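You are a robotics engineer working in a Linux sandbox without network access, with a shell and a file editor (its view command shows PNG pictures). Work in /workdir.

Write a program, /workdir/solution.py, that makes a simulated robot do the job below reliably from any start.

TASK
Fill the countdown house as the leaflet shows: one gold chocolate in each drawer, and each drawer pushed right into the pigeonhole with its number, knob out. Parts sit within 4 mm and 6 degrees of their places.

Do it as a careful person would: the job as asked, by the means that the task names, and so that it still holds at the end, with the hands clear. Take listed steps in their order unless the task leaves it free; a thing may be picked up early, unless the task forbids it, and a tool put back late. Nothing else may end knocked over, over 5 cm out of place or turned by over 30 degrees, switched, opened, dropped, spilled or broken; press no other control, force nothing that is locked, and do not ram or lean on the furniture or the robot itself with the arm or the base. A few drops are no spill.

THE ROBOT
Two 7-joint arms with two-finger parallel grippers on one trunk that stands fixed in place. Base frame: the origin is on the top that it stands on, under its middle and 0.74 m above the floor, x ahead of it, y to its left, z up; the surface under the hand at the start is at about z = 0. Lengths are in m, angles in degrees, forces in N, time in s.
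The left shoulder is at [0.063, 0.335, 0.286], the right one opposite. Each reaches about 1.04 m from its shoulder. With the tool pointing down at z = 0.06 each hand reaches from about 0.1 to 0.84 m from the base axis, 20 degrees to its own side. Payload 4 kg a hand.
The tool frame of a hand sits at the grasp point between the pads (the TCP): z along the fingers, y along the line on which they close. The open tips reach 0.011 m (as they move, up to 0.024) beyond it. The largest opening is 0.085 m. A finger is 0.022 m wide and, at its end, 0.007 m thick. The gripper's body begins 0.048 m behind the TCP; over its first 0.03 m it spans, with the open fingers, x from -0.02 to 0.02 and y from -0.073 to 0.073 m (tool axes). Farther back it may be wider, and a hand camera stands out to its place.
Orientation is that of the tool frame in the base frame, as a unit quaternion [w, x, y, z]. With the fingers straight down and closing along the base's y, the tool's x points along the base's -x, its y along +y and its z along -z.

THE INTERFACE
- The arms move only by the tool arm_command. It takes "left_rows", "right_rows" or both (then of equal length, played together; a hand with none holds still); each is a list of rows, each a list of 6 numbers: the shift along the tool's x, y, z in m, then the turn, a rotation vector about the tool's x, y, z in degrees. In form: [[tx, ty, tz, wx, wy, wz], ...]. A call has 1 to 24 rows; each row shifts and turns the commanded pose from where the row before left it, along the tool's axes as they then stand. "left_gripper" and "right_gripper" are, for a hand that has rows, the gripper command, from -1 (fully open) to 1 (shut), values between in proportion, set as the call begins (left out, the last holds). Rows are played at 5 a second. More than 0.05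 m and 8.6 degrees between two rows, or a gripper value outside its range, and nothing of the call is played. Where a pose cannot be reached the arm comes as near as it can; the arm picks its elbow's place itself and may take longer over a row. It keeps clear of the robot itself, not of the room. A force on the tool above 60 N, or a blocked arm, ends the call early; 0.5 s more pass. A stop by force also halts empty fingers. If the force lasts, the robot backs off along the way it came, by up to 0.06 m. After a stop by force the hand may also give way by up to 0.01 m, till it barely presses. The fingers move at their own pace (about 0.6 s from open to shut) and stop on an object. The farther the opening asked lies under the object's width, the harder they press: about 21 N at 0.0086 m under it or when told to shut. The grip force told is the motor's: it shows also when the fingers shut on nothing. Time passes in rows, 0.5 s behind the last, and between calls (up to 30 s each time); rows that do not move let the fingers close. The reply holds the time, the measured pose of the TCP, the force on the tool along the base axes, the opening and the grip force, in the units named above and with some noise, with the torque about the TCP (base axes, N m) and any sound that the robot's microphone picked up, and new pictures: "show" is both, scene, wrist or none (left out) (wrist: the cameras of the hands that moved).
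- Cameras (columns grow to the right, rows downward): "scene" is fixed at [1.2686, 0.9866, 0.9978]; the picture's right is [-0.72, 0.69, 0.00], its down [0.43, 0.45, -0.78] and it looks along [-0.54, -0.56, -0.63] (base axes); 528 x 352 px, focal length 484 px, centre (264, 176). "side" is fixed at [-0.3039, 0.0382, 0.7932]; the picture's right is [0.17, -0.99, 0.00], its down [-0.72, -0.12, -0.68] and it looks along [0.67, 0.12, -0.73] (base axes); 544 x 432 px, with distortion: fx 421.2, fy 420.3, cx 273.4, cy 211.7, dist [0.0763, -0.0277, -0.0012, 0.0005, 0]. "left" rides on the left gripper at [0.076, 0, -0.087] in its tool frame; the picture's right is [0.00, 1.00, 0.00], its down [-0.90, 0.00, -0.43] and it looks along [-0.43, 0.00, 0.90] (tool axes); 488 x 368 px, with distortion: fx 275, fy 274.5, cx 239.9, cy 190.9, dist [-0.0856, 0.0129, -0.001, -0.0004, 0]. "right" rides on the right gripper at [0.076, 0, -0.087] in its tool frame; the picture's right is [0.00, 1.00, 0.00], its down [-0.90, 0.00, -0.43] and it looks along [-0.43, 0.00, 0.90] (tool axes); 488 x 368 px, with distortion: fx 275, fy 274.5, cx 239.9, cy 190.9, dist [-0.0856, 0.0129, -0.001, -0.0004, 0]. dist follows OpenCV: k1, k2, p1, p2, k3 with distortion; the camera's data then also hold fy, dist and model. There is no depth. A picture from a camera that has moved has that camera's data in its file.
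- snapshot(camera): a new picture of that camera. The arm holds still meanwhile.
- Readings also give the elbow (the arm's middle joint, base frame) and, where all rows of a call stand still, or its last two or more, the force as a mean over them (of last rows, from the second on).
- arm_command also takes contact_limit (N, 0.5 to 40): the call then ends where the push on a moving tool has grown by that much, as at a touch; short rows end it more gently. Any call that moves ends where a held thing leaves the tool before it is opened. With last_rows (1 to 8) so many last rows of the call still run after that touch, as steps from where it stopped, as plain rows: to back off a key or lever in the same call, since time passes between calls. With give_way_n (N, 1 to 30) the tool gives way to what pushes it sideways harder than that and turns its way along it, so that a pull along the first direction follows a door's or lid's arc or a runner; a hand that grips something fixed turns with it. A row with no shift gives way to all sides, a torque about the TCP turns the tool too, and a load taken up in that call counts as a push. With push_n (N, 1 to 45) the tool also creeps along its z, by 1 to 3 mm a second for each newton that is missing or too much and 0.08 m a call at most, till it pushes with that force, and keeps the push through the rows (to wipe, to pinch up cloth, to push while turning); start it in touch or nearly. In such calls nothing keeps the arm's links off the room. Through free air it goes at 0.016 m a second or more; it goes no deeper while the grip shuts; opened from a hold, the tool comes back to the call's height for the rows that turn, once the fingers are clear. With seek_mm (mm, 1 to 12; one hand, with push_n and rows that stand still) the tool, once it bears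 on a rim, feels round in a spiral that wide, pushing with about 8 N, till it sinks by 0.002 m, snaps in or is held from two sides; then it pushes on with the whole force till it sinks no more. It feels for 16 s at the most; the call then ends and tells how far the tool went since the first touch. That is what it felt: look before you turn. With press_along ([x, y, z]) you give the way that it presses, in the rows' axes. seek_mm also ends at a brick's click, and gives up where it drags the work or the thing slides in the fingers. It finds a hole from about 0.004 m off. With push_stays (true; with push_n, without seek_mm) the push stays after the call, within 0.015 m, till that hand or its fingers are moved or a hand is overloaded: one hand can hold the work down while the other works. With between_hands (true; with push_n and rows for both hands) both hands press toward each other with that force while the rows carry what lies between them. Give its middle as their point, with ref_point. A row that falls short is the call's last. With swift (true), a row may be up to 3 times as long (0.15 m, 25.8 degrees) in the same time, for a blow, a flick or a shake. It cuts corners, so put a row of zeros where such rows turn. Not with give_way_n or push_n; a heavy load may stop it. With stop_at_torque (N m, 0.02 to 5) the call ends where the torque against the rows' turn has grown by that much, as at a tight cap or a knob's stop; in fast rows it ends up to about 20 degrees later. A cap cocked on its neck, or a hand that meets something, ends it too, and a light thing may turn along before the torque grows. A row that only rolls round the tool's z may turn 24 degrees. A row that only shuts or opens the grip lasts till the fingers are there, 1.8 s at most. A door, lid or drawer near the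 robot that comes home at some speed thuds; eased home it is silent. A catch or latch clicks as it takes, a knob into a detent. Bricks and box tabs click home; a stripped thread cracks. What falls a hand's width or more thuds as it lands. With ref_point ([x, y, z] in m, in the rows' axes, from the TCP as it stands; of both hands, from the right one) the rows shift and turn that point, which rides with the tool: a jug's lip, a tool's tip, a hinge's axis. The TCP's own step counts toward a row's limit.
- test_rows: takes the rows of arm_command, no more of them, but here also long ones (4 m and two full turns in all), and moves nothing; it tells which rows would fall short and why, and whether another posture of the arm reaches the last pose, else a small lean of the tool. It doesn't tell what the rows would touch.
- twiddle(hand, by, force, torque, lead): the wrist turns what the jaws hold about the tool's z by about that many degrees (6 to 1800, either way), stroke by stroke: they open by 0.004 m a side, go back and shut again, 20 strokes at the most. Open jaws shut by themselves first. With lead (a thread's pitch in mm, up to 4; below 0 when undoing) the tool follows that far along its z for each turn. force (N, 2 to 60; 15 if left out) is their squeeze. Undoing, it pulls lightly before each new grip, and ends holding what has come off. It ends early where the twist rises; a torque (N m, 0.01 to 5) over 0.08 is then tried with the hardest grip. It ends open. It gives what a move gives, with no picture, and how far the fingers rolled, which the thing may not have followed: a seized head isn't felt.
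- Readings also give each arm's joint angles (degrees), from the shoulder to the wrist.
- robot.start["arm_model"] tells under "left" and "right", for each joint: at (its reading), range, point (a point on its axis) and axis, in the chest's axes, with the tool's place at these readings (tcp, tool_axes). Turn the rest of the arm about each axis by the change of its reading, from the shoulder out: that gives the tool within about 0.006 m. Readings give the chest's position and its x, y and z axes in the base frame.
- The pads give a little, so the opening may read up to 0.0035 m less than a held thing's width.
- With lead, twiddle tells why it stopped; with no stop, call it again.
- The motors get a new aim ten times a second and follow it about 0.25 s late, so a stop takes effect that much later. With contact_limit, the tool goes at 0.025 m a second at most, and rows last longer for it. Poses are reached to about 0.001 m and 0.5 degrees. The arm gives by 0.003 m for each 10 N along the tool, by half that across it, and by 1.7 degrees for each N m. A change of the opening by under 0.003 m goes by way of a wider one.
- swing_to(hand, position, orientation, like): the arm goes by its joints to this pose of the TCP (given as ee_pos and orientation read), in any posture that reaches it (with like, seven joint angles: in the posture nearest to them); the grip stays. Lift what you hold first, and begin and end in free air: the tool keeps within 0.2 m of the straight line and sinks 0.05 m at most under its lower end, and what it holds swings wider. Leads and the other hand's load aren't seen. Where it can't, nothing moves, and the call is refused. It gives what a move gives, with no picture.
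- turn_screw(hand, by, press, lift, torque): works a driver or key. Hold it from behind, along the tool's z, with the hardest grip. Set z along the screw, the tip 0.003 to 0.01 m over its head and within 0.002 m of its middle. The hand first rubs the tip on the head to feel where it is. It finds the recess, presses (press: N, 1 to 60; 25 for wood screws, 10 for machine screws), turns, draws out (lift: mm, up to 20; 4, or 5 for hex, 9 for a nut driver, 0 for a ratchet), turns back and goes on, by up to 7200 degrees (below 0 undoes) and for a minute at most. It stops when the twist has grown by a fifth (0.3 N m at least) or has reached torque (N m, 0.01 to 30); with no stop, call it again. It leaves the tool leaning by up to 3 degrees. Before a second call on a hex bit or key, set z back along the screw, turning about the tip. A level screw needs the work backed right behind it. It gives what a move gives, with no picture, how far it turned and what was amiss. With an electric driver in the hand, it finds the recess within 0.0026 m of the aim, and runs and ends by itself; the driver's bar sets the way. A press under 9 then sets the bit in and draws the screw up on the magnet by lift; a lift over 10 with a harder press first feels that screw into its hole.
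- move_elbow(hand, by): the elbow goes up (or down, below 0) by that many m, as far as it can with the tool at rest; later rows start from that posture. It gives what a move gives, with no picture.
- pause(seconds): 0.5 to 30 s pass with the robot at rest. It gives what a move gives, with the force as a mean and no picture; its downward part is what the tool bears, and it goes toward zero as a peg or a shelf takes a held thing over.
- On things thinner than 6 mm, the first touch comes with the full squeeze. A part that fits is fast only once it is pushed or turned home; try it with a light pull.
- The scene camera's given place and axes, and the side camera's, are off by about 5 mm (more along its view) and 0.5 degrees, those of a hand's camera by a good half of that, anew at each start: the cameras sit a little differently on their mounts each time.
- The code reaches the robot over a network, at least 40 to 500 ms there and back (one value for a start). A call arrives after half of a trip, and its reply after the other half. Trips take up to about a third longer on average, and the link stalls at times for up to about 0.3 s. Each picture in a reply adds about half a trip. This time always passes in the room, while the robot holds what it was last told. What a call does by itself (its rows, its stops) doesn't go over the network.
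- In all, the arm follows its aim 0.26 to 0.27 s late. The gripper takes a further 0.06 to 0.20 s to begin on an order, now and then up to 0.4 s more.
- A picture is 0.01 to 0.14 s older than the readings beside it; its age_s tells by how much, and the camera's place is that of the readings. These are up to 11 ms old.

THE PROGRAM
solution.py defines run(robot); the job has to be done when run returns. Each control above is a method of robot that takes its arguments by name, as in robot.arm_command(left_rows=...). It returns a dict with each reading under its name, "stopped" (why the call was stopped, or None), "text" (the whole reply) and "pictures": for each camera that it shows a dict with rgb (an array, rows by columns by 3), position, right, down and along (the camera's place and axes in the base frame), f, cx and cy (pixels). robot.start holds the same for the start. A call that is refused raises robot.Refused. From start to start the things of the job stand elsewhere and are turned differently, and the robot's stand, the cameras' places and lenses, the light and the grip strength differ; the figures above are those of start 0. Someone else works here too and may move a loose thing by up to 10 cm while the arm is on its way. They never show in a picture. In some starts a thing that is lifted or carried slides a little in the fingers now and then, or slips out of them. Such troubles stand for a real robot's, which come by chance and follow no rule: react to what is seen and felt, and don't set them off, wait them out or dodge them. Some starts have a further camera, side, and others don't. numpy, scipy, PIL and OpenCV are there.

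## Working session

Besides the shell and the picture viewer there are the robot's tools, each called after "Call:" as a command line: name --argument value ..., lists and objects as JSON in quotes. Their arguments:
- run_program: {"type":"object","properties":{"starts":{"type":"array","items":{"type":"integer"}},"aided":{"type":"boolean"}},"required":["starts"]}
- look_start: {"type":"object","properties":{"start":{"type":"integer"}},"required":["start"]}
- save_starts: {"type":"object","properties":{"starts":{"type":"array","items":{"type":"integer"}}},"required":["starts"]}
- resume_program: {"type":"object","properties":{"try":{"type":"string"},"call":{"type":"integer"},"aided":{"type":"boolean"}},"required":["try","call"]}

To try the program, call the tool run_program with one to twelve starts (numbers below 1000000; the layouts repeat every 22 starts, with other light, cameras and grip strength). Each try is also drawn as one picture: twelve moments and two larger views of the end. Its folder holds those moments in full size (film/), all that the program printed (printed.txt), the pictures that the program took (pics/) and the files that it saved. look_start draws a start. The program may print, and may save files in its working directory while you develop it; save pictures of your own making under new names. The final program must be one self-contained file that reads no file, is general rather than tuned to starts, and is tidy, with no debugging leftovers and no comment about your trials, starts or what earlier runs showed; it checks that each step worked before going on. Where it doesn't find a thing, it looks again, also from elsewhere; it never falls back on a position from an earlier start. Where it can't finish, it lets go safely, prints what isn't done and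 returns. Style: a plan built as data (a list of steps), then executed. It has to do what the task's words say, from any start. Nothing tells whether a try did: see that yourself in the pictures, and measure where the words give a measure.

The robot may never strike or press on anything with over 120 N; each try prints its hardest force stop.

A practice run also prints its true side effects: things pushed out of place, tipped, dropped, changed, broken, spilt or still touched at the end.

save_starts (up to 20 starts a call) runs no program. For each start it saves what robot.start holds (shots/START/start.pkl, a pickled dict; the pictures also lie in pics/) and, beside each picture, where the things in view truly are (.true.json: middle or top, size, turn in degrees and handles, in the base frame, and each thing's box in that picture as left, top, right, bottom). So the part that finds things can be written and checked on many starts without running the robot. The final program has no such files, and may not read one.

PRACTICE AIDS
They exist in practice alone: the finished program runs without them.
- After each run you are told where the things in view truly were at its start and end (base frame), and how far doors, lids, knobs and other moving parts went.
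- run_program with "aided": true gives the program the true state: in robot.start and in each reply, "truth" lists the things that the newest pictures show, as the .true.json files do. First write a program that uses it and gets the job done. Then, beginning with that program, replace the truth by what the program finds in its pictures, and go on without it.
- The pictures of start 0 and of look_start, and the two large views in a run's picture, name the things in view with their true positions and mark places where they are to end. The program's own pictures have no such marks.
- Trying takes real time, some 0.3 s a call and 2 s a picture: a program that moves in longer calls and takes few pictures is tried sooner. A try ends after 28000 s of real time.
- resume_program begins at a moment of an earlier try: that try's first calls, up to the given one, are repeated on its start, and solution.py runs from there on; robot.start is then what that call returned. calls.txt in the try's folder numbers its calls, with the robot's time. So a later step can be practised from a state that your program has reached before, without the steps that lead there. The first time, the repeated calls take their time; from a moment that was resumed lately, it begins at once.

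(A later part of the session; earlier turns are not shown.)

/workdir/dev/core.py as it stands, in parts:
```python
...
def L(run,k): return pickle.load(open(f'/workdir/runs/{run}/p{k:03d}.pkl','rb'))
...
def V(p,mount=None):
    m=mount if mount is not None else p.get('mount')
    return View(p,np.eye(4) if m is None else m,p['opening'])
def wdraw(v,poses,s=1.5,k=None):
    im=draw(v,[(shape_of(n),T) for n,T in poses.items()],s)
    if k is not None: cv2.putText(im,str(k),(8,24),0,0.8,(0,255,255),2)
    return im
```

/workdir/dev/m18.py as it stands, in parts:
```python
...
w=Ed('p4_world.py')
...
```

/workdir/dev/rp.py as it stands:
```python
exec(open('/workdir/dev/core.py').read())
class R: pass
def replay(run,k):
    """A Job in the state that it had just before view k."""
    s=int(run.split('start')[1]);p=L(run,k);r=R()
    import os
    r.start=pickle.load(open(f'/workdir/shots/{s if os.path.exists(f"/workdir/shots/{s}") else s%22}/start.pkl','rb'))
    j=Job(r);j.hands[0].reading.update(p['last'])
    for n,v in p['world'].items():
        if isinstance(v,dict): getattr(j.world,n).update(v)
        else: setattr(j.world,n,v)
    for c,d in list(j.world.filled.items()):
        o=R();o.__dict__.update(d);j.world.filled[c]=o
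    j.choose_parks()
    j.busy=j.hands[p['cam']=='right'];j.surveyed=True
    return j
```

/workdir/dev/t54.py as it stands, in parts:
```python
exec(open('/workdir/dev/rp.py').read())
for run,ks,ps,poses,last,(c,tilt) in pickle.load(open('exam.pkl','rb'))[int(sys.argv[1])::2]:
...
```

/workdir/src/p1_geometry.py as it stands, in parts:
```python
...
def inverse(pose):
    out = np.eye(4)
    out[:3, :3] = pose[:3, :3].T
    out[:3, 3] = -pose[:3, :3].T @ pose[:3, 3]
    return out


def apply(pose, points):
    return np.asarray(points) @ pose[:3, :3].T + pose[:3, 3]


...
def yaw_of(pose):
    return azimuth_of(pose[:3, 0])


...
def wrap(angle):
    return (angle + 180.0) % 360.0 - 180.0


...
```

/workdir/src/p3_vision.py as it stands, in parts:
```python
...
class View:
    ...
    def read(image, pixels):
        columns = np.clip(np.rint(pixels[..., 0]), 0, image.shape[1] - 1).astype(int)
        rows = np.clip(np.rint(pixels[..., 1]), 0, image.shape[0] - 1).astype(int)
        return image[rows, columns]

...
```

```bash
cd /workdir; python dev/fin.py 029 | cut -c1-400; ls runs/029_start198 | grep -v pkl
```

```text
029_start198 
  @0s/v0: SURVEY 
  red@194s/v12: b b F S [L125 v19 stopped in row 11 (left hand): the held thing left the tool] FIND E(L148 3 8.53 true ['0']) b C p(1.2/12 ['0']) C p(1.0/14 ['0']) S 
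  orange@437s/v32: b b F C p(0.9/12 ['0']) S P 
  yellow@572s/v46: b F C p(0.6/12 ['0']) S P 
  green@675s/v57: b b F C p(0.9/12 ['0']) S P 
  teal@807s/v71: b F C p(1.3/12 ['0']) S 
  blue@920s/v81: b b F C p(1.1/12 ['0']) S P 
  purple@1048s/v95: b b F C p(1.1/12 []) S 
  pink@1170s/v108: b b [L927 v112 stopped in row 17 (left hand): the held thing left the tool] b F C p(1.3/12 ['0']) S 
  @1335s/v124: INSPECT
029_start201 
  @0s/v0: SURVEY 
  red@186s/v12: b F S P 
  orange@299s/v25: b b F C p(-0.3/18 ['0']) C p(-0.1/18 ['0']) C p(-0.5/18 ['0']) S [L303 v40 the chocolate has slid in the orange drawer] b [L320 v43 the orange drawer's contents aren't as they were] FIND E(L334 2 8.53 true ['0']) b b C p(1.5/18 ['0']) S P 
  yellow@638s/v58: b F S P 
  green@716s/v68: b b F S 
  teal@837s/v78: b F [L625 v80 the teal drawer isn't as it was] b b F S 
  blue@966s/v92: b b F C p(-0.3/18 ['0']) S 
  purple@1110s/v105: b b F S 
  pink@1221s/v116: CHOC E(L946 3 0.0 true ['0']) b b F S [L997 v125 the pink drawer can't be taken to its pigeonhole] b [L1002 v126 the pink drawer can't be fetched] b [L1005 v127 the pink drawer can't be fetched] 
  @1359s/v128: INSPECT
029_start206 
  @0s/v0: SURVEY 
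  red@192s/v12: b b F S P 
  orange@350s/v24: b b F S 
  yellow@464s/v34: b b F S 
  green@590s/v44: b b F S 
  teal@704s/v54: b F C p(11.2/18 ['0']) C p(8.4/18 ['0']) S 
  blue@817s/v65: b b F S 
  purple@945s/v75: b b F S 
  pink@1067s/v85: CHOC E(L717 1 0.0 true ['0']) b b F S 
  @1228s/v98: INSPECT
029_start209 
  @0s/v0: SURVEY 
  red@165s/v11: b b F C p(3.0/18 ['0']) S P 
  orange@324s/v29: b b F C p(0.9/18 ['0']) S P 
  yellow@460s/v43: b b F [L361 v47 the grip on chocolate 5 failed] b F S 
  green@605s/v57: b b F C p(1.0/18 ['0']) S P 
  teal@766s/v72: b b F S P 
  blue@908s/v87: b b F S P 
  purple@1020s/v100: b b F S P 
  pink@1153s/v114: b b F S P 
  @1287s/v126: INSPECT
029_start211 
  @0s/v0: SURVEY 
  red@189s/v12: b [L67 v13 the red drawer's contents aren't as they were] b b F S P 
  orange@373s/v30: b b F S P 
  yellow@510s/v42: b F S 
  green@636s/v49: b b F S P 
  teal@780s/v61: b b F S P 
  blue@928s/v73: b b F S P 
  purple@1098s/v85: b b F S [L804 v98 the purple drawer catches in its pigeonhole] b S P 
  pink@1286s/v106: b b F C p(0.6/18 []) S P 
  @1443s/v122: INSPECT
029_start214 
  @0s/v0: SURVEY 
  red@204s/v12: b b F S 
  orange@338s/v23: b b F C S [L221 v32 the chocolate has slid in the orange drawer] b C C p(0.8/10 ['0']) C p(0.6/15 ['0']) C p(0.1/17 ['0']) S [L306 v42 stopped in row 12 (left hand): the held thing left the tool] FIND E(L324 2 1.47 true ['0']) b b C p(0.6/12 ['0']) S 
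  yellow@707s/v55: b F C p(0.6/12 ['0']) S 
  green@820s/v64: b b [L518 v68 stopped in row 18 (left hand): the held thing left the tool] FIND E(L541 3 0.0 true ['0']) b F C p(0.8/12 ['0']) S P 
  teal@1103s/v84: b b F C p(0.8/12 ['0']) S 
  blue@1263s/v96: b b F C p(1.1/12 ['0']) S 
  purple@1395s/v108: b b F C p(0.7/12 []) S 
  pink@1533s/v120: b b b F C p(0.6/12 ['0']) S P 
  @1730s/v137: INSPECT
calls.txt
film
film.png
log.txt
pics
printed.txt
solution.py
```

```bash
cd /workdir; sed -n 946,1008p runs/029_start201/log.txt | grep -v "  err " | cut -c1-200; cd dev; export OMP_NUM_THREADS=1; cat > t55.py <<'EOF'
exec(open('/workdir/dev/rp.py').read())
j=replay('029_start201',126);w=j.world;H=w.poses['house']
for n,P in w.poses.items(): print(n,apply(inverse(H),P[:3,3])*1000,round(wrap(yaw_of(P)-yaw_of(H))),'blur',w.blur[n]*1000)
print(w.housed,w.fallen,w.filled.keys(),j.failures)
ims=[wdraw(V(L('029_start201',k)),replay('029_start201',k+1).world.poses,1.3,k) for k in (123,124,125,126)]
cv2.imwrite('a.png',np.vstack([np.hstack(ims[:2]),np.hstack(ims[2:])]))
EOF
python t55.py
```

```text
examined chocolate 3 3 0 (np.float64(0.0), array([308. , 108.3,  14.5])) [([0.308, 0.108, 0.015], 0)]
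STEP have the pink drawer at hand
    1276.4s cpu 99 left 11 [586.5 194.5 338.6] [ 13.  33.  -2.  55.   1.  92. 148.]  open 22.4 0N [-0.3, 0.8, 0.8]  
    1293.7s cpu 99 right 9 [ 656.  -336.3  100.2] [  21.   62.   39.   54.  -18.   82. -116.]  open 61.2 0N [0.0, -0.1, 0.9]  
  view 120 right
    1297.8s cpu 99 right 4 [ 643.7 -354.6   39.3] [  20.   64.   38.   61.  -19.   72. -114.]  open 61.2 0N [-0.4, 0.0, 0.6]  
    1299.2s cpu 99 right 2 [ 643.8 -354.6   39.4] [  20.   64.   38.   61.  -19.   72. -114.]  open 50.1 22N [0.5, 0.4, 0.1]  
    1304.2s cpu 99 right 22 [405.4   2.4  58. ] [  65.   55.   36.   78.  -24.   73. -148.]  open 50.1 28N [-0.2, 0.1, -0.1]  
  view 121 right
    1306.9s cpu 99 right 9 [374.6 -42.5  50. ] [  66.   51.   36.   92.  -23.   64. -144.]  open 50.1 28N [-1.0, -0.4, 0.0]  
    1309.3s cpu 99 right 9 [376.  -42.3  39.6] [  66.   52.   36.   92.  -24.   63. -144.]  open 50.1 27N [-0.4, 0.0, -0.4]  
    1310.8s cpu 99 right 2 [376.  -42.3  38.3] [  66.   52.   36.   92.  -24.   62. -144.]  open 58.0 0N [-0.6, -0.5, 1.1]  
    1312.6s cpu 99 right 6 [384.4 -25.8  97.7] [  67.   48.   38.   86.  -21.   72. -147.]  open 58.0 0N [0.5, -0.8, -0.5]  
  view 122 right
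STEP have the pink drawer at hand
STEP put a chocolate into the pink drawer
    1316.3s cpu 100 right 10 [434.1  51.8 340.1] [  65.   34.   40.   59.  -21.   94. -152.]  open 58.0 0N [-0.7, -0.3, 1.2]  
    1331.7s cpu 100 right 9 [309.5 106.6  96.9] [62. 39.  2. 92. -2. 49. 91.]  open 39.9 0N [0.4, 1.0, 0.1]  
  view 123 right
    1335.5s cpu 100 right 4 [309.3 107.2  34.9] [61. 45.  1. 94. -2. 41. 91.]  open 39.9 0N [0.4, -0.4, -0.3]  
    1336.7s cpu 100 right 2 [309.4 107.2  35. ] [61. 45.  1. 94. -2. 41. 91.]  open 22.3 8N [0.8, 0.8, 0.7]  
    1340.6s cpu 100 right 16 [418.4 -75.4  85.2] [ 36.  34.   0. 105.  -0.  41. 114.]  open 22.3 8N [-0.6, -0.7, 0.3]  
  view 124 right
held [ 0.5 -0.5 -0.1 -0.   0.  -0. ] 1.0 0.4444444444444444 0.90909094
    1342.4s cpu 100 right 4 [373.6 -48.   85.1] [ 43.  32.   2. 109.  -2.  38. 109.]  open 22.3 7N [-0.2, -0.4, 0.2]  
    1343.7s cpu 100 right 3 [374.6 -45.8  80.3] [ 43.  33.   1. 109.  -2.  38. 109.]  open 22.3 7N [0.3, -0.4, -1.2]  
    1346.7s cpu 100 right 12 [374.  -47.9  41.5] [ 42.  38.   1. 111.  -1.  31. 109.]  open 22.3 7N [0.6, -0.4, 0.0]  
release [  -0.3    0.4    7.     0.    -0.3 -149.7]
    1347.9s cpu 100 right 2 [374.  -48.1  41.5] [ 42.  38.   1. 111.  -1.  31. 108.]  open 25.0 0N [-0.8, -0.1, 0.4]  
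    1349.2s cpu 100 right 3 [373.8 -48.1  42.2] [ 42.  38.   1. 111.  -1.  32. 108.]  open 25.0 0N [-0.6, -0.6, 0.1]  
    1350.4s cpu 100 right 2 [374.7 -48.6  42.4] [ 42.  38.   1. 111.  -1.  32. 109.]  open 22.4 0N [-0.4, 0.5, 0.6]  
    1353.1s cpu 100 right 10 [422.7 -75.2  85.3] [ 36.  34.   2. 105.  -1.  41. 115.]  open 22.4 0N [-0.3, -0.2, 0.3]  
  view 125 right
filled [-0. -0.  0.]
STEP slide the pink drawer into its pigeonhole
SETBACK the pink drawer can't be taken to its pigeonhole
    1358.9s cpu 103 right 10 [421.4 -74.9 342.2] [ 36.  18.   1.  78.  -0.  84. 114.]  open 22.4 0N [0.2, 0.1, -0.1]  
  view 126 right
STEP have the pink drawer at hand
SETBACK the pink drawer can't be fetched
  view 127 right
STEP have the pink drawer at hand
SETBACK the pink drawer can't be fetched
  view 128 right
STEP look the house over
    1420.6s cpu 148 right 7 [288.9  35.5 245.9] [  69.   44.    8.   62.    7.  106. -157.]  open 22.4 0N [-0.1, -0.4, -0.2]  
house [0. 0. 0.] 0 blur 0.9535573807088534
leaflet [-383.5  131.4    0. ] -27 blur 8.0
pink [ -62.97 -172.53    0.  ] 0 blur 0.5920228645005475
chocolate 9 [ -62.61 -144.02    4.  ] -149 blur 0.5800104383006409
{'red': 0, 'orange': 0, 'yellow': 0, 'green': np.float64(-0.6321029666496794), 'teal': np.float64(-0.960698907153952), 'blue': np.float64(-0.7174548371065986), 'purple': np.float64(-0.8382889113240157)} set() dict_keys(['red', 'orange', 'yellow', 'green', 'teal', 'blue', 'purple', 'pink']) Counter()
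```

View /workdir/dev/a.png

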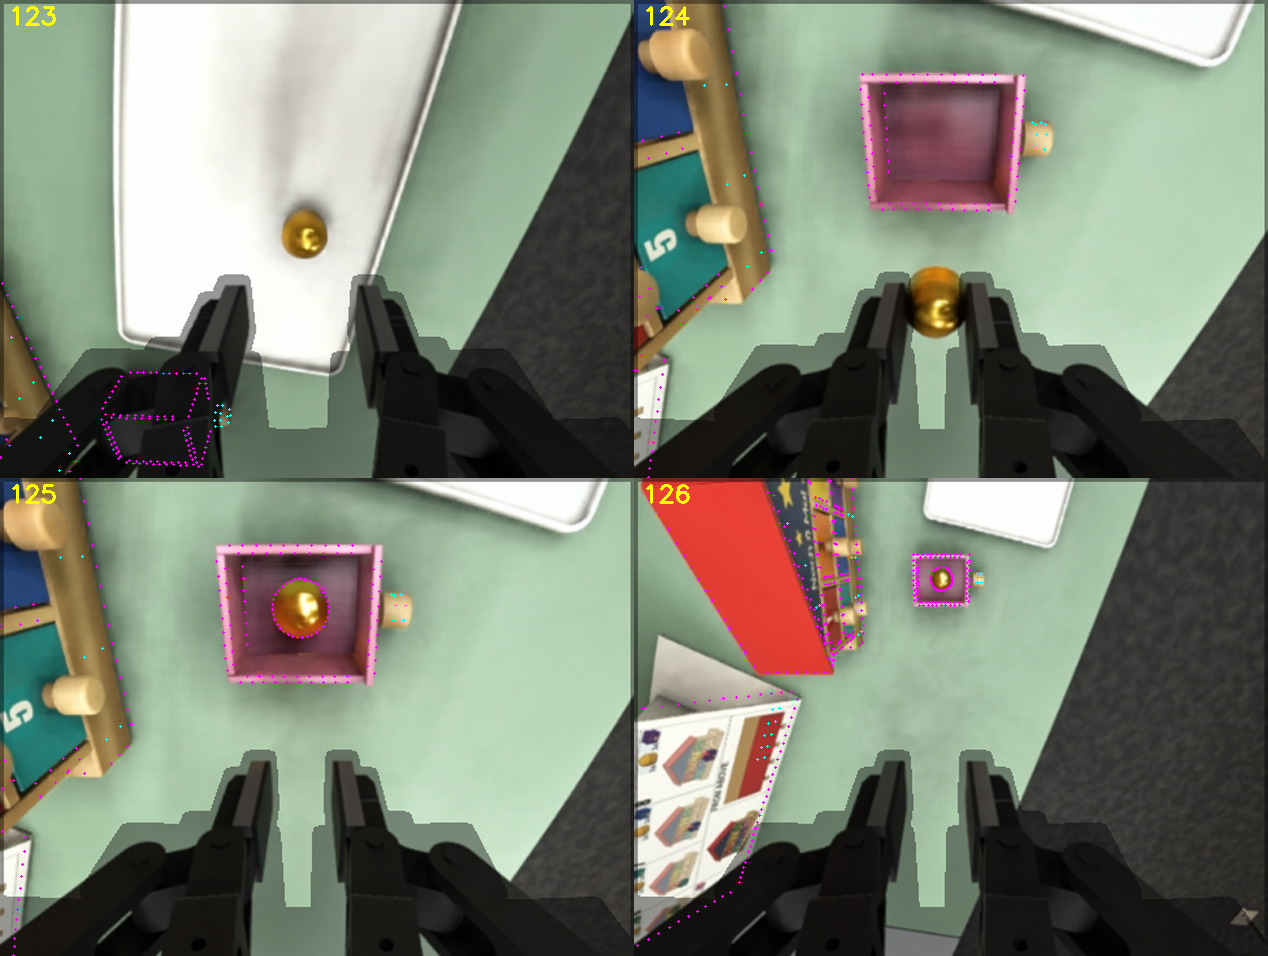

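```bash
cd /workdir; ls; ls dev | head -100; wc -l src/*.py; cat dev/clean.sh dev/mk.sh dev/ed.py
```

```text
dev
pics
runs
shots
solution.py
src
start0
a.png
b.png
c.png
clean.sh
contents.pkl
core.py
core0.py
cr.py
cv.py
debug.py
dims.py
dims2.py
e1.py
e10.py
e11.py
e12.py
e13.py
e2.py
e3.py
e4.py
e5.py
e6.py
e7.py
e8.py
e9.py
ed.py
exam.pkl
fin.py
lg.py
lib0.py
m1.py
m10.py
m11.py
m12.py
m13.py
m14.py
m15.py
m16.py
m17.py
m18.py
m19.py
m2.py
m20.py
m21.py
m22.py
m3.py
m4.py
m5.py
m6.py
m7.py
m8.py
m9.py
mk.sh
mont.py
mounts.pkl
o1.txt
o2.txt
off.py
pm.py
rect.py
rp.py
sh2.py
show.py
src_013
src_018
src_020
src_022
src_023
src_026
src_m10
t1.py
t10.py
t11.py
t12.py
t13.py
t14.py
t15.py
t16.py
t17.py
t18.py
t19.py
t2.py
t20.py
t21.py
t22.py
t23.py
t24.py
t25.py
t26.py
t27.py
t28.py
t29.py
t3.py
t30.py
t31.pkl
t31.py
t32.py
t33.py
t34.py
t35.py
   197 src/p1_geometry.py
   220 src/p2_things.py
   543 src/p3_vision.py
   196 src/p4_world.py
   237 src/p5_arms.py
   157 src/p6_station.py
   411 src/p7_plans.py
   509 src/p8_job.py
    64 src/p9_run.py
  2534 total
#!/bin/bash
cd /workdir; cat src/p*.py | grep -v '^ *_log(' > solution.py; python -c "import ast;ast.parse(open('solution.py').read())"; grep -n '_six\b\|_log' solution.py; wc -l solution.py
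#!/bin/bash
cd /workdir; cat src/p*.py "$@" > solution.py; python -c "import ast;ast.parse(open('solution.py').read())"
class Ed:
    def __init__(s,f): s.f='/workdir/src/'+f;s.s=open(s.f).read()
    def rep(s,a,b):
        assert s.s.count(a)==1,(a,s.s.count(a))
        s.s=s.s.replace(a,b);open(s.f,'w').write(s.s)
    def span(s,a,b,new):
        i=s.s.index(a);j=len(s.s) if b is None else s.s.index(b,i)
        s.s=s.s[:i]+new+s.s[j:];open(s.f,'w').write(s.s)
```

```bash
cd /workdir; cat src/p1_geometry.py src/p2_things.py
```

```text
"""Fill the countdown house: a chocolate into each drawer, each drawer into its pigeonhole.

Lengths are in metres and angles in degrees. Poses are 4 x 4 matrices in the base frame.
The house and the drawers have x to the right, y away from their front and z up.
"""
import itertools
import time
from collections import Counter
from contextlib import contextmanager, suppress
from copy import copy
from dataclasses import dataclass, replace
from typing import Callable

import cv2
import numpy as np
from scipy.spatial.transform import Rotation

MM = 0.001
UP = np.array([0.0, 0.0, 1.0])
HANDS = ("left", "right")


# ---------------------------------------------------------------- geometry

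def turn(x=0.0, y=0.0, z=0.0):
    """The pose that turns by a rotation vector."""
    pose = np.eye(4)
    pose[:3, :3] = cv2.Rodrigues(np.radians([x, y, z], dtype=float))[0]
    return pose


def shift(x=0.0, y=0.0, z=0.0):
    pose = np.eye(4)
    pose[:3, 3] = x, y, z
    return pose


def nudge(six):
    """The pose of a shift in millimetres and a turn in degrees."""
    return shift(*np.asarray(six[:3]) * MM) @ turn(*six[3:])


def six_of(pose):
    return np.r_[pose[:3, 3] / MM, turn_between(np.eye(4), pose)]


def on_table(x, y, yaw):
    return shift(x, y) @ turn(z=yaw)


def inverse(pose):
    out = np.eye(4)
    out[:3, :3] = pose[:3, :3].T
    out[:3, 3] = -pose[:3, :3].T @ pose[:3, 3]
    return out


def apply(pose, points):
    return np.asarray(points) @ pose[:3, :3].T + pose[:3, 3]


def azimuth_of(direction):
    return np.degrees(np.arctan2(direction[1], direction[0]))


def yaw_of(pose):
    return azimuth_of(pose[:3, 0])


def levelled(pose, point=(0, 0, 0)):
    """The pose set upright on the table, with this point of it kept over the same place."""
    return on_table(*apply(pose, point)[:2], yaw_of(pose)) @ shift(-point[0], -point[1])


def tilt_of(direction):
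    """The angle between a direction and the vertical."""
    return np.degrees(np.arccos(np.clip(direction[2], -1, 1)))


def turn_between(a, b):
    """The rotation vector from pose a to pose b, in a's axes."""
    return Rotation.from_matrix(a[:3, :3].T @ b[:3, :3]).as_rotvec(degrees=True)


def apart(a, b):
    """Distance and angle between two poses."""
    return np.linalg.norm(a[:3, 3] - b[:3, 3]), np.linalg.norm(turn_between(a, b))


def blend(a, b, part):
    out = a @ turn(*turn_between(a, b) * part)
    out[:3, 3] = a[:3, 3] + (b[:3, 3] - a[:3, 3]) * part
    return out


def wrap(angle):
    return (angle + 180.0) % 360.0 - 180.0


def unit(vectors):
    return vectors / (np.linalg.norm(vectors, axis=-1, keepdims=True) + 1e-12)


def raised(pose, height):
    return shift(z=height) @ pose


def spun(pose, middle, angle, axis=UP):
    """The pose turned about a line through its point `middle`."""
    pivot = apply(pose, middle)
    return shift(*pivot) @ turn(*axis * angle) @ shift(*-pivot) @ pose


def between(poses, stride=0.04, angle=8.0):
    """Poses in small steps along straight lines through these, without the first."""
    steps = []
    for a, b in zip(poses, poses[1:]):
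        count = int(np.ceil(max(*np.divide(apart(a, b), (stride, angle)), 1e-6)))
        steps += [blend(a, b, (k + 1) / count) for k in range(count)]
    return steps


class Blocks:
    """Boxes, each with its pose and its half sizes."""

    def __init__(self, poses=np.zeros((0, 4, 4)), halves=np.zeros((0, 3))):
        self.poses, self.halves = poses, halves

    def __add__(self, other):
        return Blocks(np.vstack([self.poses, other.poses]), np.vstack([self.halves, other.halves]))

    def at(self, poses):
        """These boxes moved to a pose, or to each of several."""
        poses = np.reshape(poses, (-1, 1, 4, 4))
        return Blocks((poses @ self.poses).reshape(-1, 4, 4), np.tile(self.halves, (len(poses), 1)))

    def grown(self, margin):
        return Blocks(self.poses, self.halves + margin)

    def corners(self):
        local = self.halves[:, None] * list(itertools.product((-1, 1), repeat=3))
        return local @ self.poses[:, :3, :3].transpose(0, 2, 1) + self.poses[:, None, :3, 3]

    def local(self, points):
        return (np.reshape(points, (1, -1, 3)) - self.poses[:, None, :3, 3]) @ self.poses[:, :3, :3]

    def contain(self, points):
        return (np.abs(self.local(points)) <= self.halves[:, None]).all(axis=2).any(axis=0)

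    def hide(self, points, eye):
        """Which of the points lie behind or in a box, seen from `eye`."""
        start, half = self.local(eye), self.halves[:, None] - 0.1 * MM
        way = self.local(points) - start
        way[np.abs(way) < 1e-9] = 1e-9
        one, two = (-half - start) / way, (half - start) / way
        enter, leave = np.minimum(one, two).max(axis=2), np.maximum(one, two).min(axis=2)
        return ((enter < leave) & (enter < 1) & (leave > 0)).any(axis=0)

    def gap(self, other, far=0.03):
        """The least gap between these boxes and the others, up to `far`; below 0 they overlap."""
        over = np.abs(other.local(self.poses[:, :3, 3])) - other.halves[:, None]
        j, i = np.nonzero(over.max(axis=2) < np.linalg.norm(self.halves, axis=1) + far)
        a, b = self.poses[i, :3, :3], other.poses[j, :3, :3]
        faces = [turned.transpose(0, 2, 1) for turned in (a, b)]
        crossed = np.cross(faces[0][:, :, None], faces[1][:, None]).reshape(-1, 9, 3)
        axes = unit(np.concatenate(faces + [crossed + 1e-6], axis=1))
        offset = (other.poses[j] - self.poses[i])[:, :3, 3:]
        gaps = (np.abs(axes @ offset) - np.abs(axes @ a) @ self.halves[i, :, None]
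                - np.abs(axes @ b) @ other.halves[j, :, None])
        return gaps.max(axis=1).min(initial=far)


def boxes(*ranges, frame=np.eye(4)):
    """Blocks from their x, y and z ranges in millimetres, in the axes of `frame`."""
    ranges = np.array(ranges, float) * MM
    return Blocks(np.array([frame @ shift(*middle) for middle in ranges.mean(axis=2)]),
                  np.ptp(ranges, axis=2) / 2)


def post(radius, height):
    """An upright eight-sided block, with its sizes in millimetres."""
    ranges = (-radius, radius), (-0.414 * radius, 0.414 * radius), (0, height)
    return sum((boxes(ranges, frame=turn(z=angle)) for angle in range(0, 180, 45)), Blocks())


def rod(a, b, radius):
    """An eight-sided block round the line from a to b."""
    along = unit(np.subtract(b, a))
    across = unit(np.cross(along, (0.1, 0.9, 0.2)))
    pose = shift(*a)
    pose[:3, :3] = np.array([across, np.cross(along, across), along]).T
    return post(radius / MM, np.linalg.norm(np.subtract(b, a)) / MM).at(pose)


NOTHING = Blocks()


# ---------------------------------------------------------------- the things

# The leaflet's order, which is that of the numbers on drawers and pigeonholes.
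COLOURS = ("red", "orange", "yellow", "green", "teal", "blue", "purple", "pink")

# Ranges of: hue from, hue to, least and most saturation, least brightness.
PAINT = {
    "red": [(-6, 15, 0.36, 1, 0.10)], "orange": [(17, 38, 0.45, 1, 0.15)],
    "yellow": [(40, 66, 0.38, 1, 0.15)], "green": [(102, 138, 0.29, 1, 0.06)],
    "teal": [(155, 198, 0.27, 1, 0.06)], "blue": [(205, 240, 0.25, 1, 0.07)],
    "purple": [(250, 300, 0.20, 1, 0.06)],
    "pink": [(-36, -3, 0.15, 0.62, 0.22), (-40, -17, 0.3, 1, 0.10)],
    "gold": [(24, 54, 0.45, 1, 0.12)], "wood": [(24, 54, 0.22, 0.66, 0.18)],
    "navy": [(180, 250, 0.10, 1, 0.04)], "white": [(-180, 180, 0, 0.22, 0.50)],
    "table": [(66, 160, 0.10, 0.29, 0.20)],
}
TABLE_TINT = np.array([0.885, 1, 0.83], np.float32)     # the colours are balanced on the table


def chain(*corners):
    return list(zip(corners, corners[1:]))


def mirrored(edges):
    return list(edges) + [tuple((-x, y, z) for x, y, z in edge) for edge in edges]


def grid(xs, ys, zs, frame=np.eye(4)):
    return apply(frame, np.array(list(itertools.product(xs, ys, zs)), float) * MM)


class Shape:
    """A thing's blocks, points along its edges, and points of known paint on its surface."""

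    def __init__(self, blocks, middle, edges, spacing, painted):
        self.blocks, self.painted, self.middle = blocks, painted, np.array(middle) * MM
        points, ways = [], []
        for a, b in np.array(edges, float) * MM:
            count = max(1, int(np.linalg.norm(b - a) / (spacing * MM)))
            points += [a + (b - a) * (k + 1) / (count + 1) for k in range(count)]
            ways += [unit(b - a)] * count
        self.points, self.ways = np.array(points), np.array(ways)

    def edges(self, eye):
        """The edge points that show from `eye`, and the directions of their edges."""
        seen = ~self.blocks.hide(self.points, eye)
        return self.points[seen], self.ways[seen]

    def paints(self, eye):
        return [(paint, points[~self.blocks.hide(points, eye)]) for paint, points in self.painted]

    def lowest(self, pose):
        return self.blocks.at(pose).corners()[..., 2].min()

    def resting(self, pose, floor=0.0):
        """The pose moved up or down till the thing touches the floor."""
        return raised(pose, floor - self.lowest(pose))


class Chocolate(Shape):
    """A cylinder with a dome: its edges are its outline and the rim of its base."""

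    PROFILE = np.array([(11.7, 0), (11.9, 11), (11.4, 12.6), (10.5, 14), (9.3, 15.5), (7.8, 17),
                        (6.1, 18.3), (4.3, 19.5), (1.8, 20.7)]) * MM        # radii and heights
    CIRCLE = np.array([turn(z=angle)[:3, 0] for angle in range(0, 360, 10)])

    def __init__(self):
        self.middle = np.array([0, 0, 10]) * MM
        self.painted = [("gold", self.CIRCLE[::3] * 8.5 * MM + self.middle)]
        self.blocks = post(11.1, 14) + boxes(((-7, 7), (-7, 7), (14, 21)))

    def edges(self, eye):
        ray = unit(self.middle - eye)
        across = unit(np.cross(ray, (1.0, 0.01, 0.0)))
        circle = np.vstack([self.CIRCLE, self.CIRCLE[:1]])
        outward = circle[:, :1] * across + circle[:, 1:2] * np.cross(ray, across)
        rings = unit(outward * (1, 1, 0))[:, None] * self.PROFILE[:, :1] + UP * self.PROFILE[:, 1:]
        outermost = (unit(rings - eye) * outward[:, None]).sum(axis=2).argmax(axis=1)
        loop = rings[np.arange(len(rings)), outermost]
        run = np.r_[0, np.cumsum(np.linalg.norm(np.cross(np.diff(loop, axis=0), ray), axis=1))]
        even = np.linspace(0, run[-1], len(self.CIRCLE), endpoint=False)
        points, ways = (np.transpose([np.interp(even, run, column) for column in rows.T])
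                        for rows in (loop, np.cross(ray, outward)))
        rim = self.CIRCLE[(self.CIRCLE @ ray < -0.2) & (ray[2] > 0.2)]
        return np.vstack([points, rim * self.PROFILE[0, 0]]), np.vstack([unit(ways), np.cross(UP, rim)])

    def paints(self, eye):
        return self.painted

    def lowest(self, pose):
        radii, heights = self.PROFILE.T
        return pose[2, 3] + (heights * pose[2, 2] - radii * np.hypot(*pose[2, :2])).min()

    def width_at(self, height):
        return 2 * np.interp(height, self.PROFILE[:, 1], self.PROFILE[:, 0])

    def height_at(self, width):
        return np.interp(width / 2, *self.PROFILE[:0:-1].T)


# A drawer's origin is the middle of its front's lower edge.
DRAWER_WIDTH, DRAWER_LENGTH, DRAWER_HEIGHT, KNOB_WIDTH = 50 * MM, 57 * MM, 37 * MM, 14 * MM
INSIDE = np.array([22.2, 25.6]) * MM        # from its middle to its walls
CHOCOLATE_PLACE = shift(0, 28.5 * MM, 3.5 * MM)


def drawer_shape(colour):
    out, inner, top, rim = 24.8, 22.2, 40.3, 36.4
    blocks = boxes(((-out, out), (0, 2.8), (0, top)), ((-out, out), (54.1, 56.9), (0, rim)),
                   ((-out, -inner), (0, 56.9), (0, rim)), ((inner, out), (0, 56.9), (0, rim)),
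                   ((-out, out), (0, 56.9), (0, 3.2)), ((-6.5, 6.5), (-18, 0), (8.5, 21.5)))
    edges = [((-out, y, z), (out, y, z)) for y, z in ((0, top), (0, 0), (56.9, rim), (56.9, 0))]
    edges += [((-inner, y, z), (inner, y, z)) for y, z in ((2.8, top), (54.1, rim), (54.1, 3.2))]
    edges += mirrored(chain((out, 5, rim), (out, 56.9, rim), (out, 56.9, 0), (out, 0, 0),
                            (out, 0, top)) + [((inner, 5, rim), (inner, 54.1, rim))])
    body = np.vstack([grid((-23.5, 23.5), (8, 22, 36, 50), (rim,)),
                      grid((-15, 0, 15), (1.5,), (top,)), grid((-15, 0, 15), (55.5,), (rim,)),
                      grid((-out, -inner, inner, out), (9, 29, 48), (9, 28)),
                      grid((-17, 17), (0, 2.8, 54.1, 56.9), (9, 28)),
                      grid((-17, 17), (9, 29, 48), (0,))])
    knob = np.vstack([grid((-3, 3), (-10, -14), (8.5, 21.5)), grid((-3, 3), (-18,), (12, 18)),
                      grid((-6.5, 6.5), (-10, -14), (12, 18))])
    return Shape(blocks, (0, 28.5, 19), edges, 5, [(colour, body), ("wood", knob)])


# The house's origin is the middle of its plinth's underside.
HOUSE_FRONT, HOLE_PITCH, HOLE_FLOORS, HOLE_HEIGHT = -50.5, 58, (85, 35), 45


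def pigeonhole(colour):
    """Where a drawer sits in the house when it is right in."""
    row, column = divmod(COLOURS.index(colour), 4)
    return shift((column - 1.5) * HOLE_PITCH * MM, HOUSE_FRONT * MM, HOLE_FLOORS[row] * MM)


def in_hole(hole, out, up=0.0):
    """A drawer that stands so many millimetres out of a pigeonhole and above its floor."""
    return hole @ shift(0, -out * MM, up * MM)


def protrusion(hole, drawer):
    return -(inverse(hole) @ drawer)[1, 3] / MM


def house_shape():
    front, back, ridge, slope, eaves = HOUSE_FRONT, 12.4, 216.7, 0.63, 131.2
    blocks = boxes(((-132.7, 132.7), (front - 0.5, 53.4), (0, 34.8)),
                   ((-118.5, 118.5), (front - 0.7, back), (80, 84.7)),
                   ((-118.5, 118.5), (front, back), (129.3, 135)),
                   ((-118.5, 118.5), (back - 5, back), (35, 135)),
                   ((-80, 80), (front, back), (135, 160)), ((-40, 40), (front, back), (160, 186)))
    edges, roof = [], []
    for wall in np.arange(-2, 3) * HOLE_PITCH:
        blocks += boxes(((wall - 2.8, wall + 2.8), (front, back), (35, 130)))
        edges += [((wall + side, front, z + 2), (wall + side, front, z + HOLE_HEIGHT))
                  for side in (-2.85, 2.85) for z in HOLE_FLOORS]
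    for middle in (np.arange(4) - 1.5) * HOLE_PITCH:
        edges += [((middle - 27, front - y, z), (middle + 27, front - y, z))
                  for y, z in ((0.8, 80), (0.8, 84.7), (0, 129.3), (0, 135))]
    for side in (-1, 1):
        frame = shift(z=ridge * MM) @ turn(y=side * np.degrees(np.arctan(slope)))
        blocks += boxes(((0, side * 155), (front - 3.3, back + 2), (-5, 0)), frame=frame)
        roof.append(grid(side * np.linspace(10, 145, 7), (front + 4, -19, back - 4), (0,), frame))
    low = ridge - eaves * slope
    edges += mirrored(chain((0, front - 3.3, ridge), (eaves, front - 3.3, low),
                            (eaves, back + 2, low), (0, back + 2, ridge))
                      + [((0, front - 3.3, ridge - 6), (128, front - 3.3, ridge - 6 - 128 * slope))]
                      + chain((0, front - 0.5, 0), (132.7, front - 0.5, 0), (132.7, front - 0.5, 34.8),
                              (132.7, 53.4, 34.8), (0, 53.4, 34.8)))
    wood = np.vstack([grid(np.linspace(-120, 120, 7), (front - 0.5, 53.4), (10, 25)),
                      grid(np.linspace(-120, 120, 7), (30, 45), (35,)),
                      grid((-133, 133), (-35, 0, 35), (10, 25)),
                      grid((-119, 119), (-35, 0), (55, 100))])
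    gable = np.vstack([grid((-75, 75), (front,), (141, 150)), grid((-45, 45), (front,), (160,)),
                       grid((-20, 20), (front,), (183,))])
    return Shape(blocks, (0, -18, 100), edges, 9,
                 [("red", np.vstack(roof)), ("wood", wood), ("navy", gable)])


def leaflet_shape():
    """A card that leans back on a foot; its origin is the middle of its lower edge."""
    lean = turn(x=-30)
    corners = grid((-210, 210), (0,), (0, 297), lean)[[0, 1, 3, 2, 0]] / MM
    margin = np.vstack([grid((-204, 204), (0,), np.linspace(15, 285, 10), lean),
                        grid(np.linspace(-190, 190, 10), (0,), (4, 292), lean)])
    plan = grid(np.linspace(105, 185, 5), (0,), (25, 35), lean)
    blocks = (boxes(((-210, 210), (0, 25), (12, 297)), frame=lean)
              + boxes(((-210, 210), (20, 184), (0, 25)), ((-210, 210), (90, 184), (0, 140))))
    return Shape(blocks, (0, 75, 130), chain(*corners), 15, [("white", margin), ("red", plan)])


TRAY_FLOOR = 4 * MM
CHOCOLATE = Chocolate()
SHAPES = {colour: drawer_shape(colour) for colour in COLOURS}
DRAWER = SHAPES["red"]
SHAPES.update(house=house_shape(), leaflet=leaflet_shape(), chocolate=CHOCOLATE)
TIPPED_CHOCOLATE = [CHOCOLATE.resting(turn(x=angle)) for angle in (58, 92, 126, 180)]   # how it can lie

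# The hand, in its tool frame.
CAMERA = shift(0.076, 0, -0.0866) @ turn(y=-25.5) @ turn(z=90)
HAND_BODY = boxes(((-58, -30), (-24, 24), (-120, -79)), ((64, 100), (-17, 17), (-114, -80)),
                  ((30, 82), (-48, 48), (-170, -138)), ((-38, 38), (-38, 38), (-170, -92)))


def fingertip(opening):
    """How far the fingertips reach beyond the tool point."""
    return np.sqrt(0.057 ** 2 - (opening / 2 - 0.005) ** 2) - 0.0326


def fingers(opening):
    tip, pad = fingertip(opening) / MM, opening / 2 / MM
    ranges = [((-11, 11), (pad, pad + 7), (tip - 37, tip)),
              ((-7.5, 7.5), (pad + 7, pad + 13), (tip - 37, tip - 6)),
              ((-14, 14), (pad, pad + 17), (tip - 50, tip - 37)),
              ((-15, 15), (pad / 2, pad + 31), (tip - 62, tip - 43)),
              ((-18, 18), (0, pad / 2 + 52), (-56, -44)),
              ((-20, 20), (0, pad / 4 + 63), (-92, -56))]
    return boxes(*[(x, np.multiply(side, y), z) for x, y, z in ranges for side in (-1, 1)])
```

```bash
cd /workdir; cat src/p4_world.py
```

```text
# ---------------------------------------------------------------- what is known of the table

TABLE = boxes(((-2000, 2000), (-2000, 2000), (-500, 0)))
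CELL, CELLS, CORNER = 0.01, (130, 170), np.array([-0.2, -0.85, 0])
CELL_PLACES = CORNER + CELL * np.argwhere(np.ones(CELLS + (1,)))
CENTRED = 2.8 * MM          # how far from the middle of its drawer a chocolate may be left
SHIFTED = 3.4 * MM          # and how far from there it may slide while the drawer is carried


class Setback(Exception):
    """A step did not work out; it is tried anew after another look."""


class Impasse(Setback):
    """No way is found to do a step as things stand; it waits till something has been moved."""


class Known(dict):
    """What is known of each thing; to need what isn't known is a setback."""

    def __missing__(self, name):
        raise Setback(f"{name} has been lost from sight")


def shape_of(name):
    return SHAPES[name.split()[0]]


def upright(pose):
    return pose[2, 2] > 0.9999 and pose[2, 3] < 5 * MM


class World:
    """Where the things were last seen, and which parts of the table are bare."""

    def __init__(self):
        self.poses = Known()        # of the things that stand on the table
        self.blur = {}              # how far off each of these poses may be
        self.filled = Known()       # the contents of each filled drawer
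        self.staged = {}            # where each drawer was found to have room to be worked at
        self.housed = {}            # how many millimetres each drawer in the house stands out
        self.lost = {}              # about where each thing is that has been lost from sight
        self.fallen = set()         # the things of which it isn't known how they lie
        self.mishap = False         # whether anything has fallen, so that chocolates may lie tipped
        self.tipped = {}            # whether the chocolate in a drawer was felt to lie so
        self.numbers = itertools.count()
        self.top = np.zeros(CELLS, bool)        # where the table's top has ever shown
        self.bare = np.zeros(CELLS, bool)       # where it showed when last looked at

    def chocolates(self):
        return [name for name in self.poses if name.startswith("chocolate")]

    def good_chocolates(self):
        return [name for name in self.chocolates() if upright(self.poses[name]) and name not in self.fallen]

    def off_centre(self, colour):
        """The chocolate's offset from the middle of its drawer, in the drawer's axes."""
        return (self.filled[colour].pose - CHOCOLATE_PLACE)[:3, 3]

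    def suspect(self, colour):
        """Whether the chocolate in a drawer isn't known to be upright."""
        return self.tipped.get(colour, self.mishap and colour not in self.housed)

    def centred(self, colour):
        return (colour in self.filled and not self.suspect(colour)
                and np.linalg.norm(self.off_centre(colour)) <= CENTRED)

    def forget(self, name):
        if name in self.poses:
            self.lost[name] = apply(self.poses.pop(name), shape_of(name).middle)

    def forget_contents(self, colour):
        self.filled.pop(colour, None)
        self.tipped.pop(colour, None)

    def note_fall(self, name, place):
        """Doubt all that was known of a thing that has come down somewhere about a place."""
        self.forget_contents(name)
        self.housed.pop(name, None)
        self.fallen.add(name)
        self.lost[name], self.mishap = place * (1, 1, 0), True

    @contextmanager
    def supposing(self, name, pose):
        poses = self.poses
        self.poses = Known({**poses, name: pose})
        try:
            yield
        finally:
            self.poses = poses

    def hole(self, colour):
        return self.poses["house"] @ pigeonhole(colour)

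    def solids(self, *spared):
        poses = dict(self.poses)
        if "house" in poses:
            poses.update({colour: in_hole(self.hole(colour), out) for colour, out in self.housed.items()})
        return sum((shape_of(name).blocks.at(pose) for name, pose in poses.items()
                    if name not in spared), NOTHING)

    def is_bare(self, points):
        cells = np.rint((points - CORNER)[:, :2] / CELL).astype(int)
        return self.bare[tuple(np.clip(cells, 0, np.subtract(CELLS, 1)).T)].all()

    def over_table(self, pose):
        """Whether a pose is at this table, and not beyond it or at a neighbouring one."""
        return (np.linalg.norm(CELL_PLACES[self.top.ravel(), :2] - pose[:2, 3], axis=1) < 0.088).sum() >= 8

    def blur_of(self, view, pose):
        return max(view.doubt, 1 / view.scale(pose[:3, 3]))

    def note(self, name, pose, blur):
        """Take a pose unless a sharper picture has shown the thing at that same place."""
        if name in self.poses and blur > 1.5 * self.blur[name]:
            if np.linalg.norm(apply(pose - self.poses[name], shape_of(name).middle)) < 3 * blur + 3 * MM:
                return
        self.poses[name], self.blur[name] = pose, blur

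    def glimpses(self, view, colour):
        """Places where a picture shows enough of a drawer's colour for it to be there."""
        hiders = view.hiders + self.solids(colour)
        return [place for place in view.blobs(colour, DRAWER.middle[2], 0.0008, 0.008)
                if not hiders.hide(place, view.eye)[0] and self.over_table(shift(*place))]

    def observe(self, view, hiders=NOTHING, held=None):
        cells = np.flatnonzero(view.shows(CELL_PLACES))
        table = view.read(view.paint("table"), view.project(CELL_PLACES[cells])) > 0
        self.top.flat[cells[table]] = True
        for name in ("house", "leaflet") + COLOURS:
            if name not in self.housed and name != held:
                self.follow(view, name, hiders + self.solids(name))
        for colour in COLOURS:
            if colour in self.poses and upright(self.poses[colour]):
                self.follow_contents(view, colour, hiders + self.solids(colour))
        self.follow_chocolates(view, hiders + self.solids(*self.chocolates()))
        if not view.doubt:
            seen = ~(hiders + self.solids()).grown(0.004).hide(CELL_PLACES[cells], view.eye)
            self.bare.flat[cells[seen]] = table[seen]

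    def follow(self, view, name, hiders):
        """Bring a thing's pose up to date, or forget it where its place is seen to be empty."""
        known, share = self.poses.get(name), 0
        if known is not None:
            share = Sighting(view, SHAPES[name], known, 1.5, hiders).share
            blur = self.blur_of(view, known)
            if not upright(known):
                if share > 0.4 and blur < 0.8 * MM:
                    find = find_lying(view, SHAPES[name], known, hiders)
                    self.note(name, find.pose if find.holds(0.5, 0.4) else known, blur)
                return
        if share >= 0.6:
            turns = (0,)
            if blur < 0.8 * self.blur[name] and self.blur[name] > (1 if name in COLOURS else 4) * MM:
                turns = (0, 90, 180, 270) if name in COLOURS else (0, 180)
            find = find_again(view, name, known, hiders, turns)
            if find.holds(0.55, 0.55):
                return self.note(name, find.pose, blur)
        if name in COLOURS:
            find = find_drawer(view, name, hiders)
        else:
            find = find_landmark(view, name, hiders) if known is None or share > 0.8 else None
        if find and self.over_table(find.pose) and (known is None or share > 0.8 or find.support > 0.75):
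            self.note(name, find.pose, self.blur_of(view, find.pose))
        elif share > 0.8 and not view.doubt:
            self.forget(name)

    def follow_contents(self, view, colour, hiders):
        pose = self.poses[colour]
        if self.blur_of(view, pose) < 1.3 * MM and Find(view, SHAPES[colour], pose, hiders).holds(0.5):
            contents = Contents(view, pose, hiders)
            if contents.full and contents.doubt < 1.5 * self.filled.get(colour, contents).doubt:
                self.filled[colour] = contents
            elif contents.empty:
                self.forget_contents(colour)

    def follow_chocolates(self, view, hiders):
        unseen = self.chocolates()
        for pose in filter(self.over_table, find_chocolates(view, hiders)):
            same = [name for name in unseen
                    if np.linalg.norm(apply(pose - self.poses[name], CHOCOLATE.middle)) < 0.02]
            name, *doubles = same or [f"chocolate {next(self.numbers)}"]
            unseen = [other for other in unseen if other not in same]
            for double in doubles:
                self.forget(double)
            if same and name not in self.fallen and not upright(self.poses[name]):
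                pose = find_lying(view, CHOCOLATE, self.poses[name], hiders).pose
            elif not upright(pose) or (self.mishap and not same):
                self.fallen.add(name)
            self.note(name, pose, self.blur_of(view, pose))
        for name in unseen if not view.doubt else ():
            find = Find(view, CHOCOLATE, self.poses[name], hiders)
            if find.share > 0.9 and find.paint < 0.4 and (upright(find.pose) or find.support < 0.5):
                self.forget(name)
```

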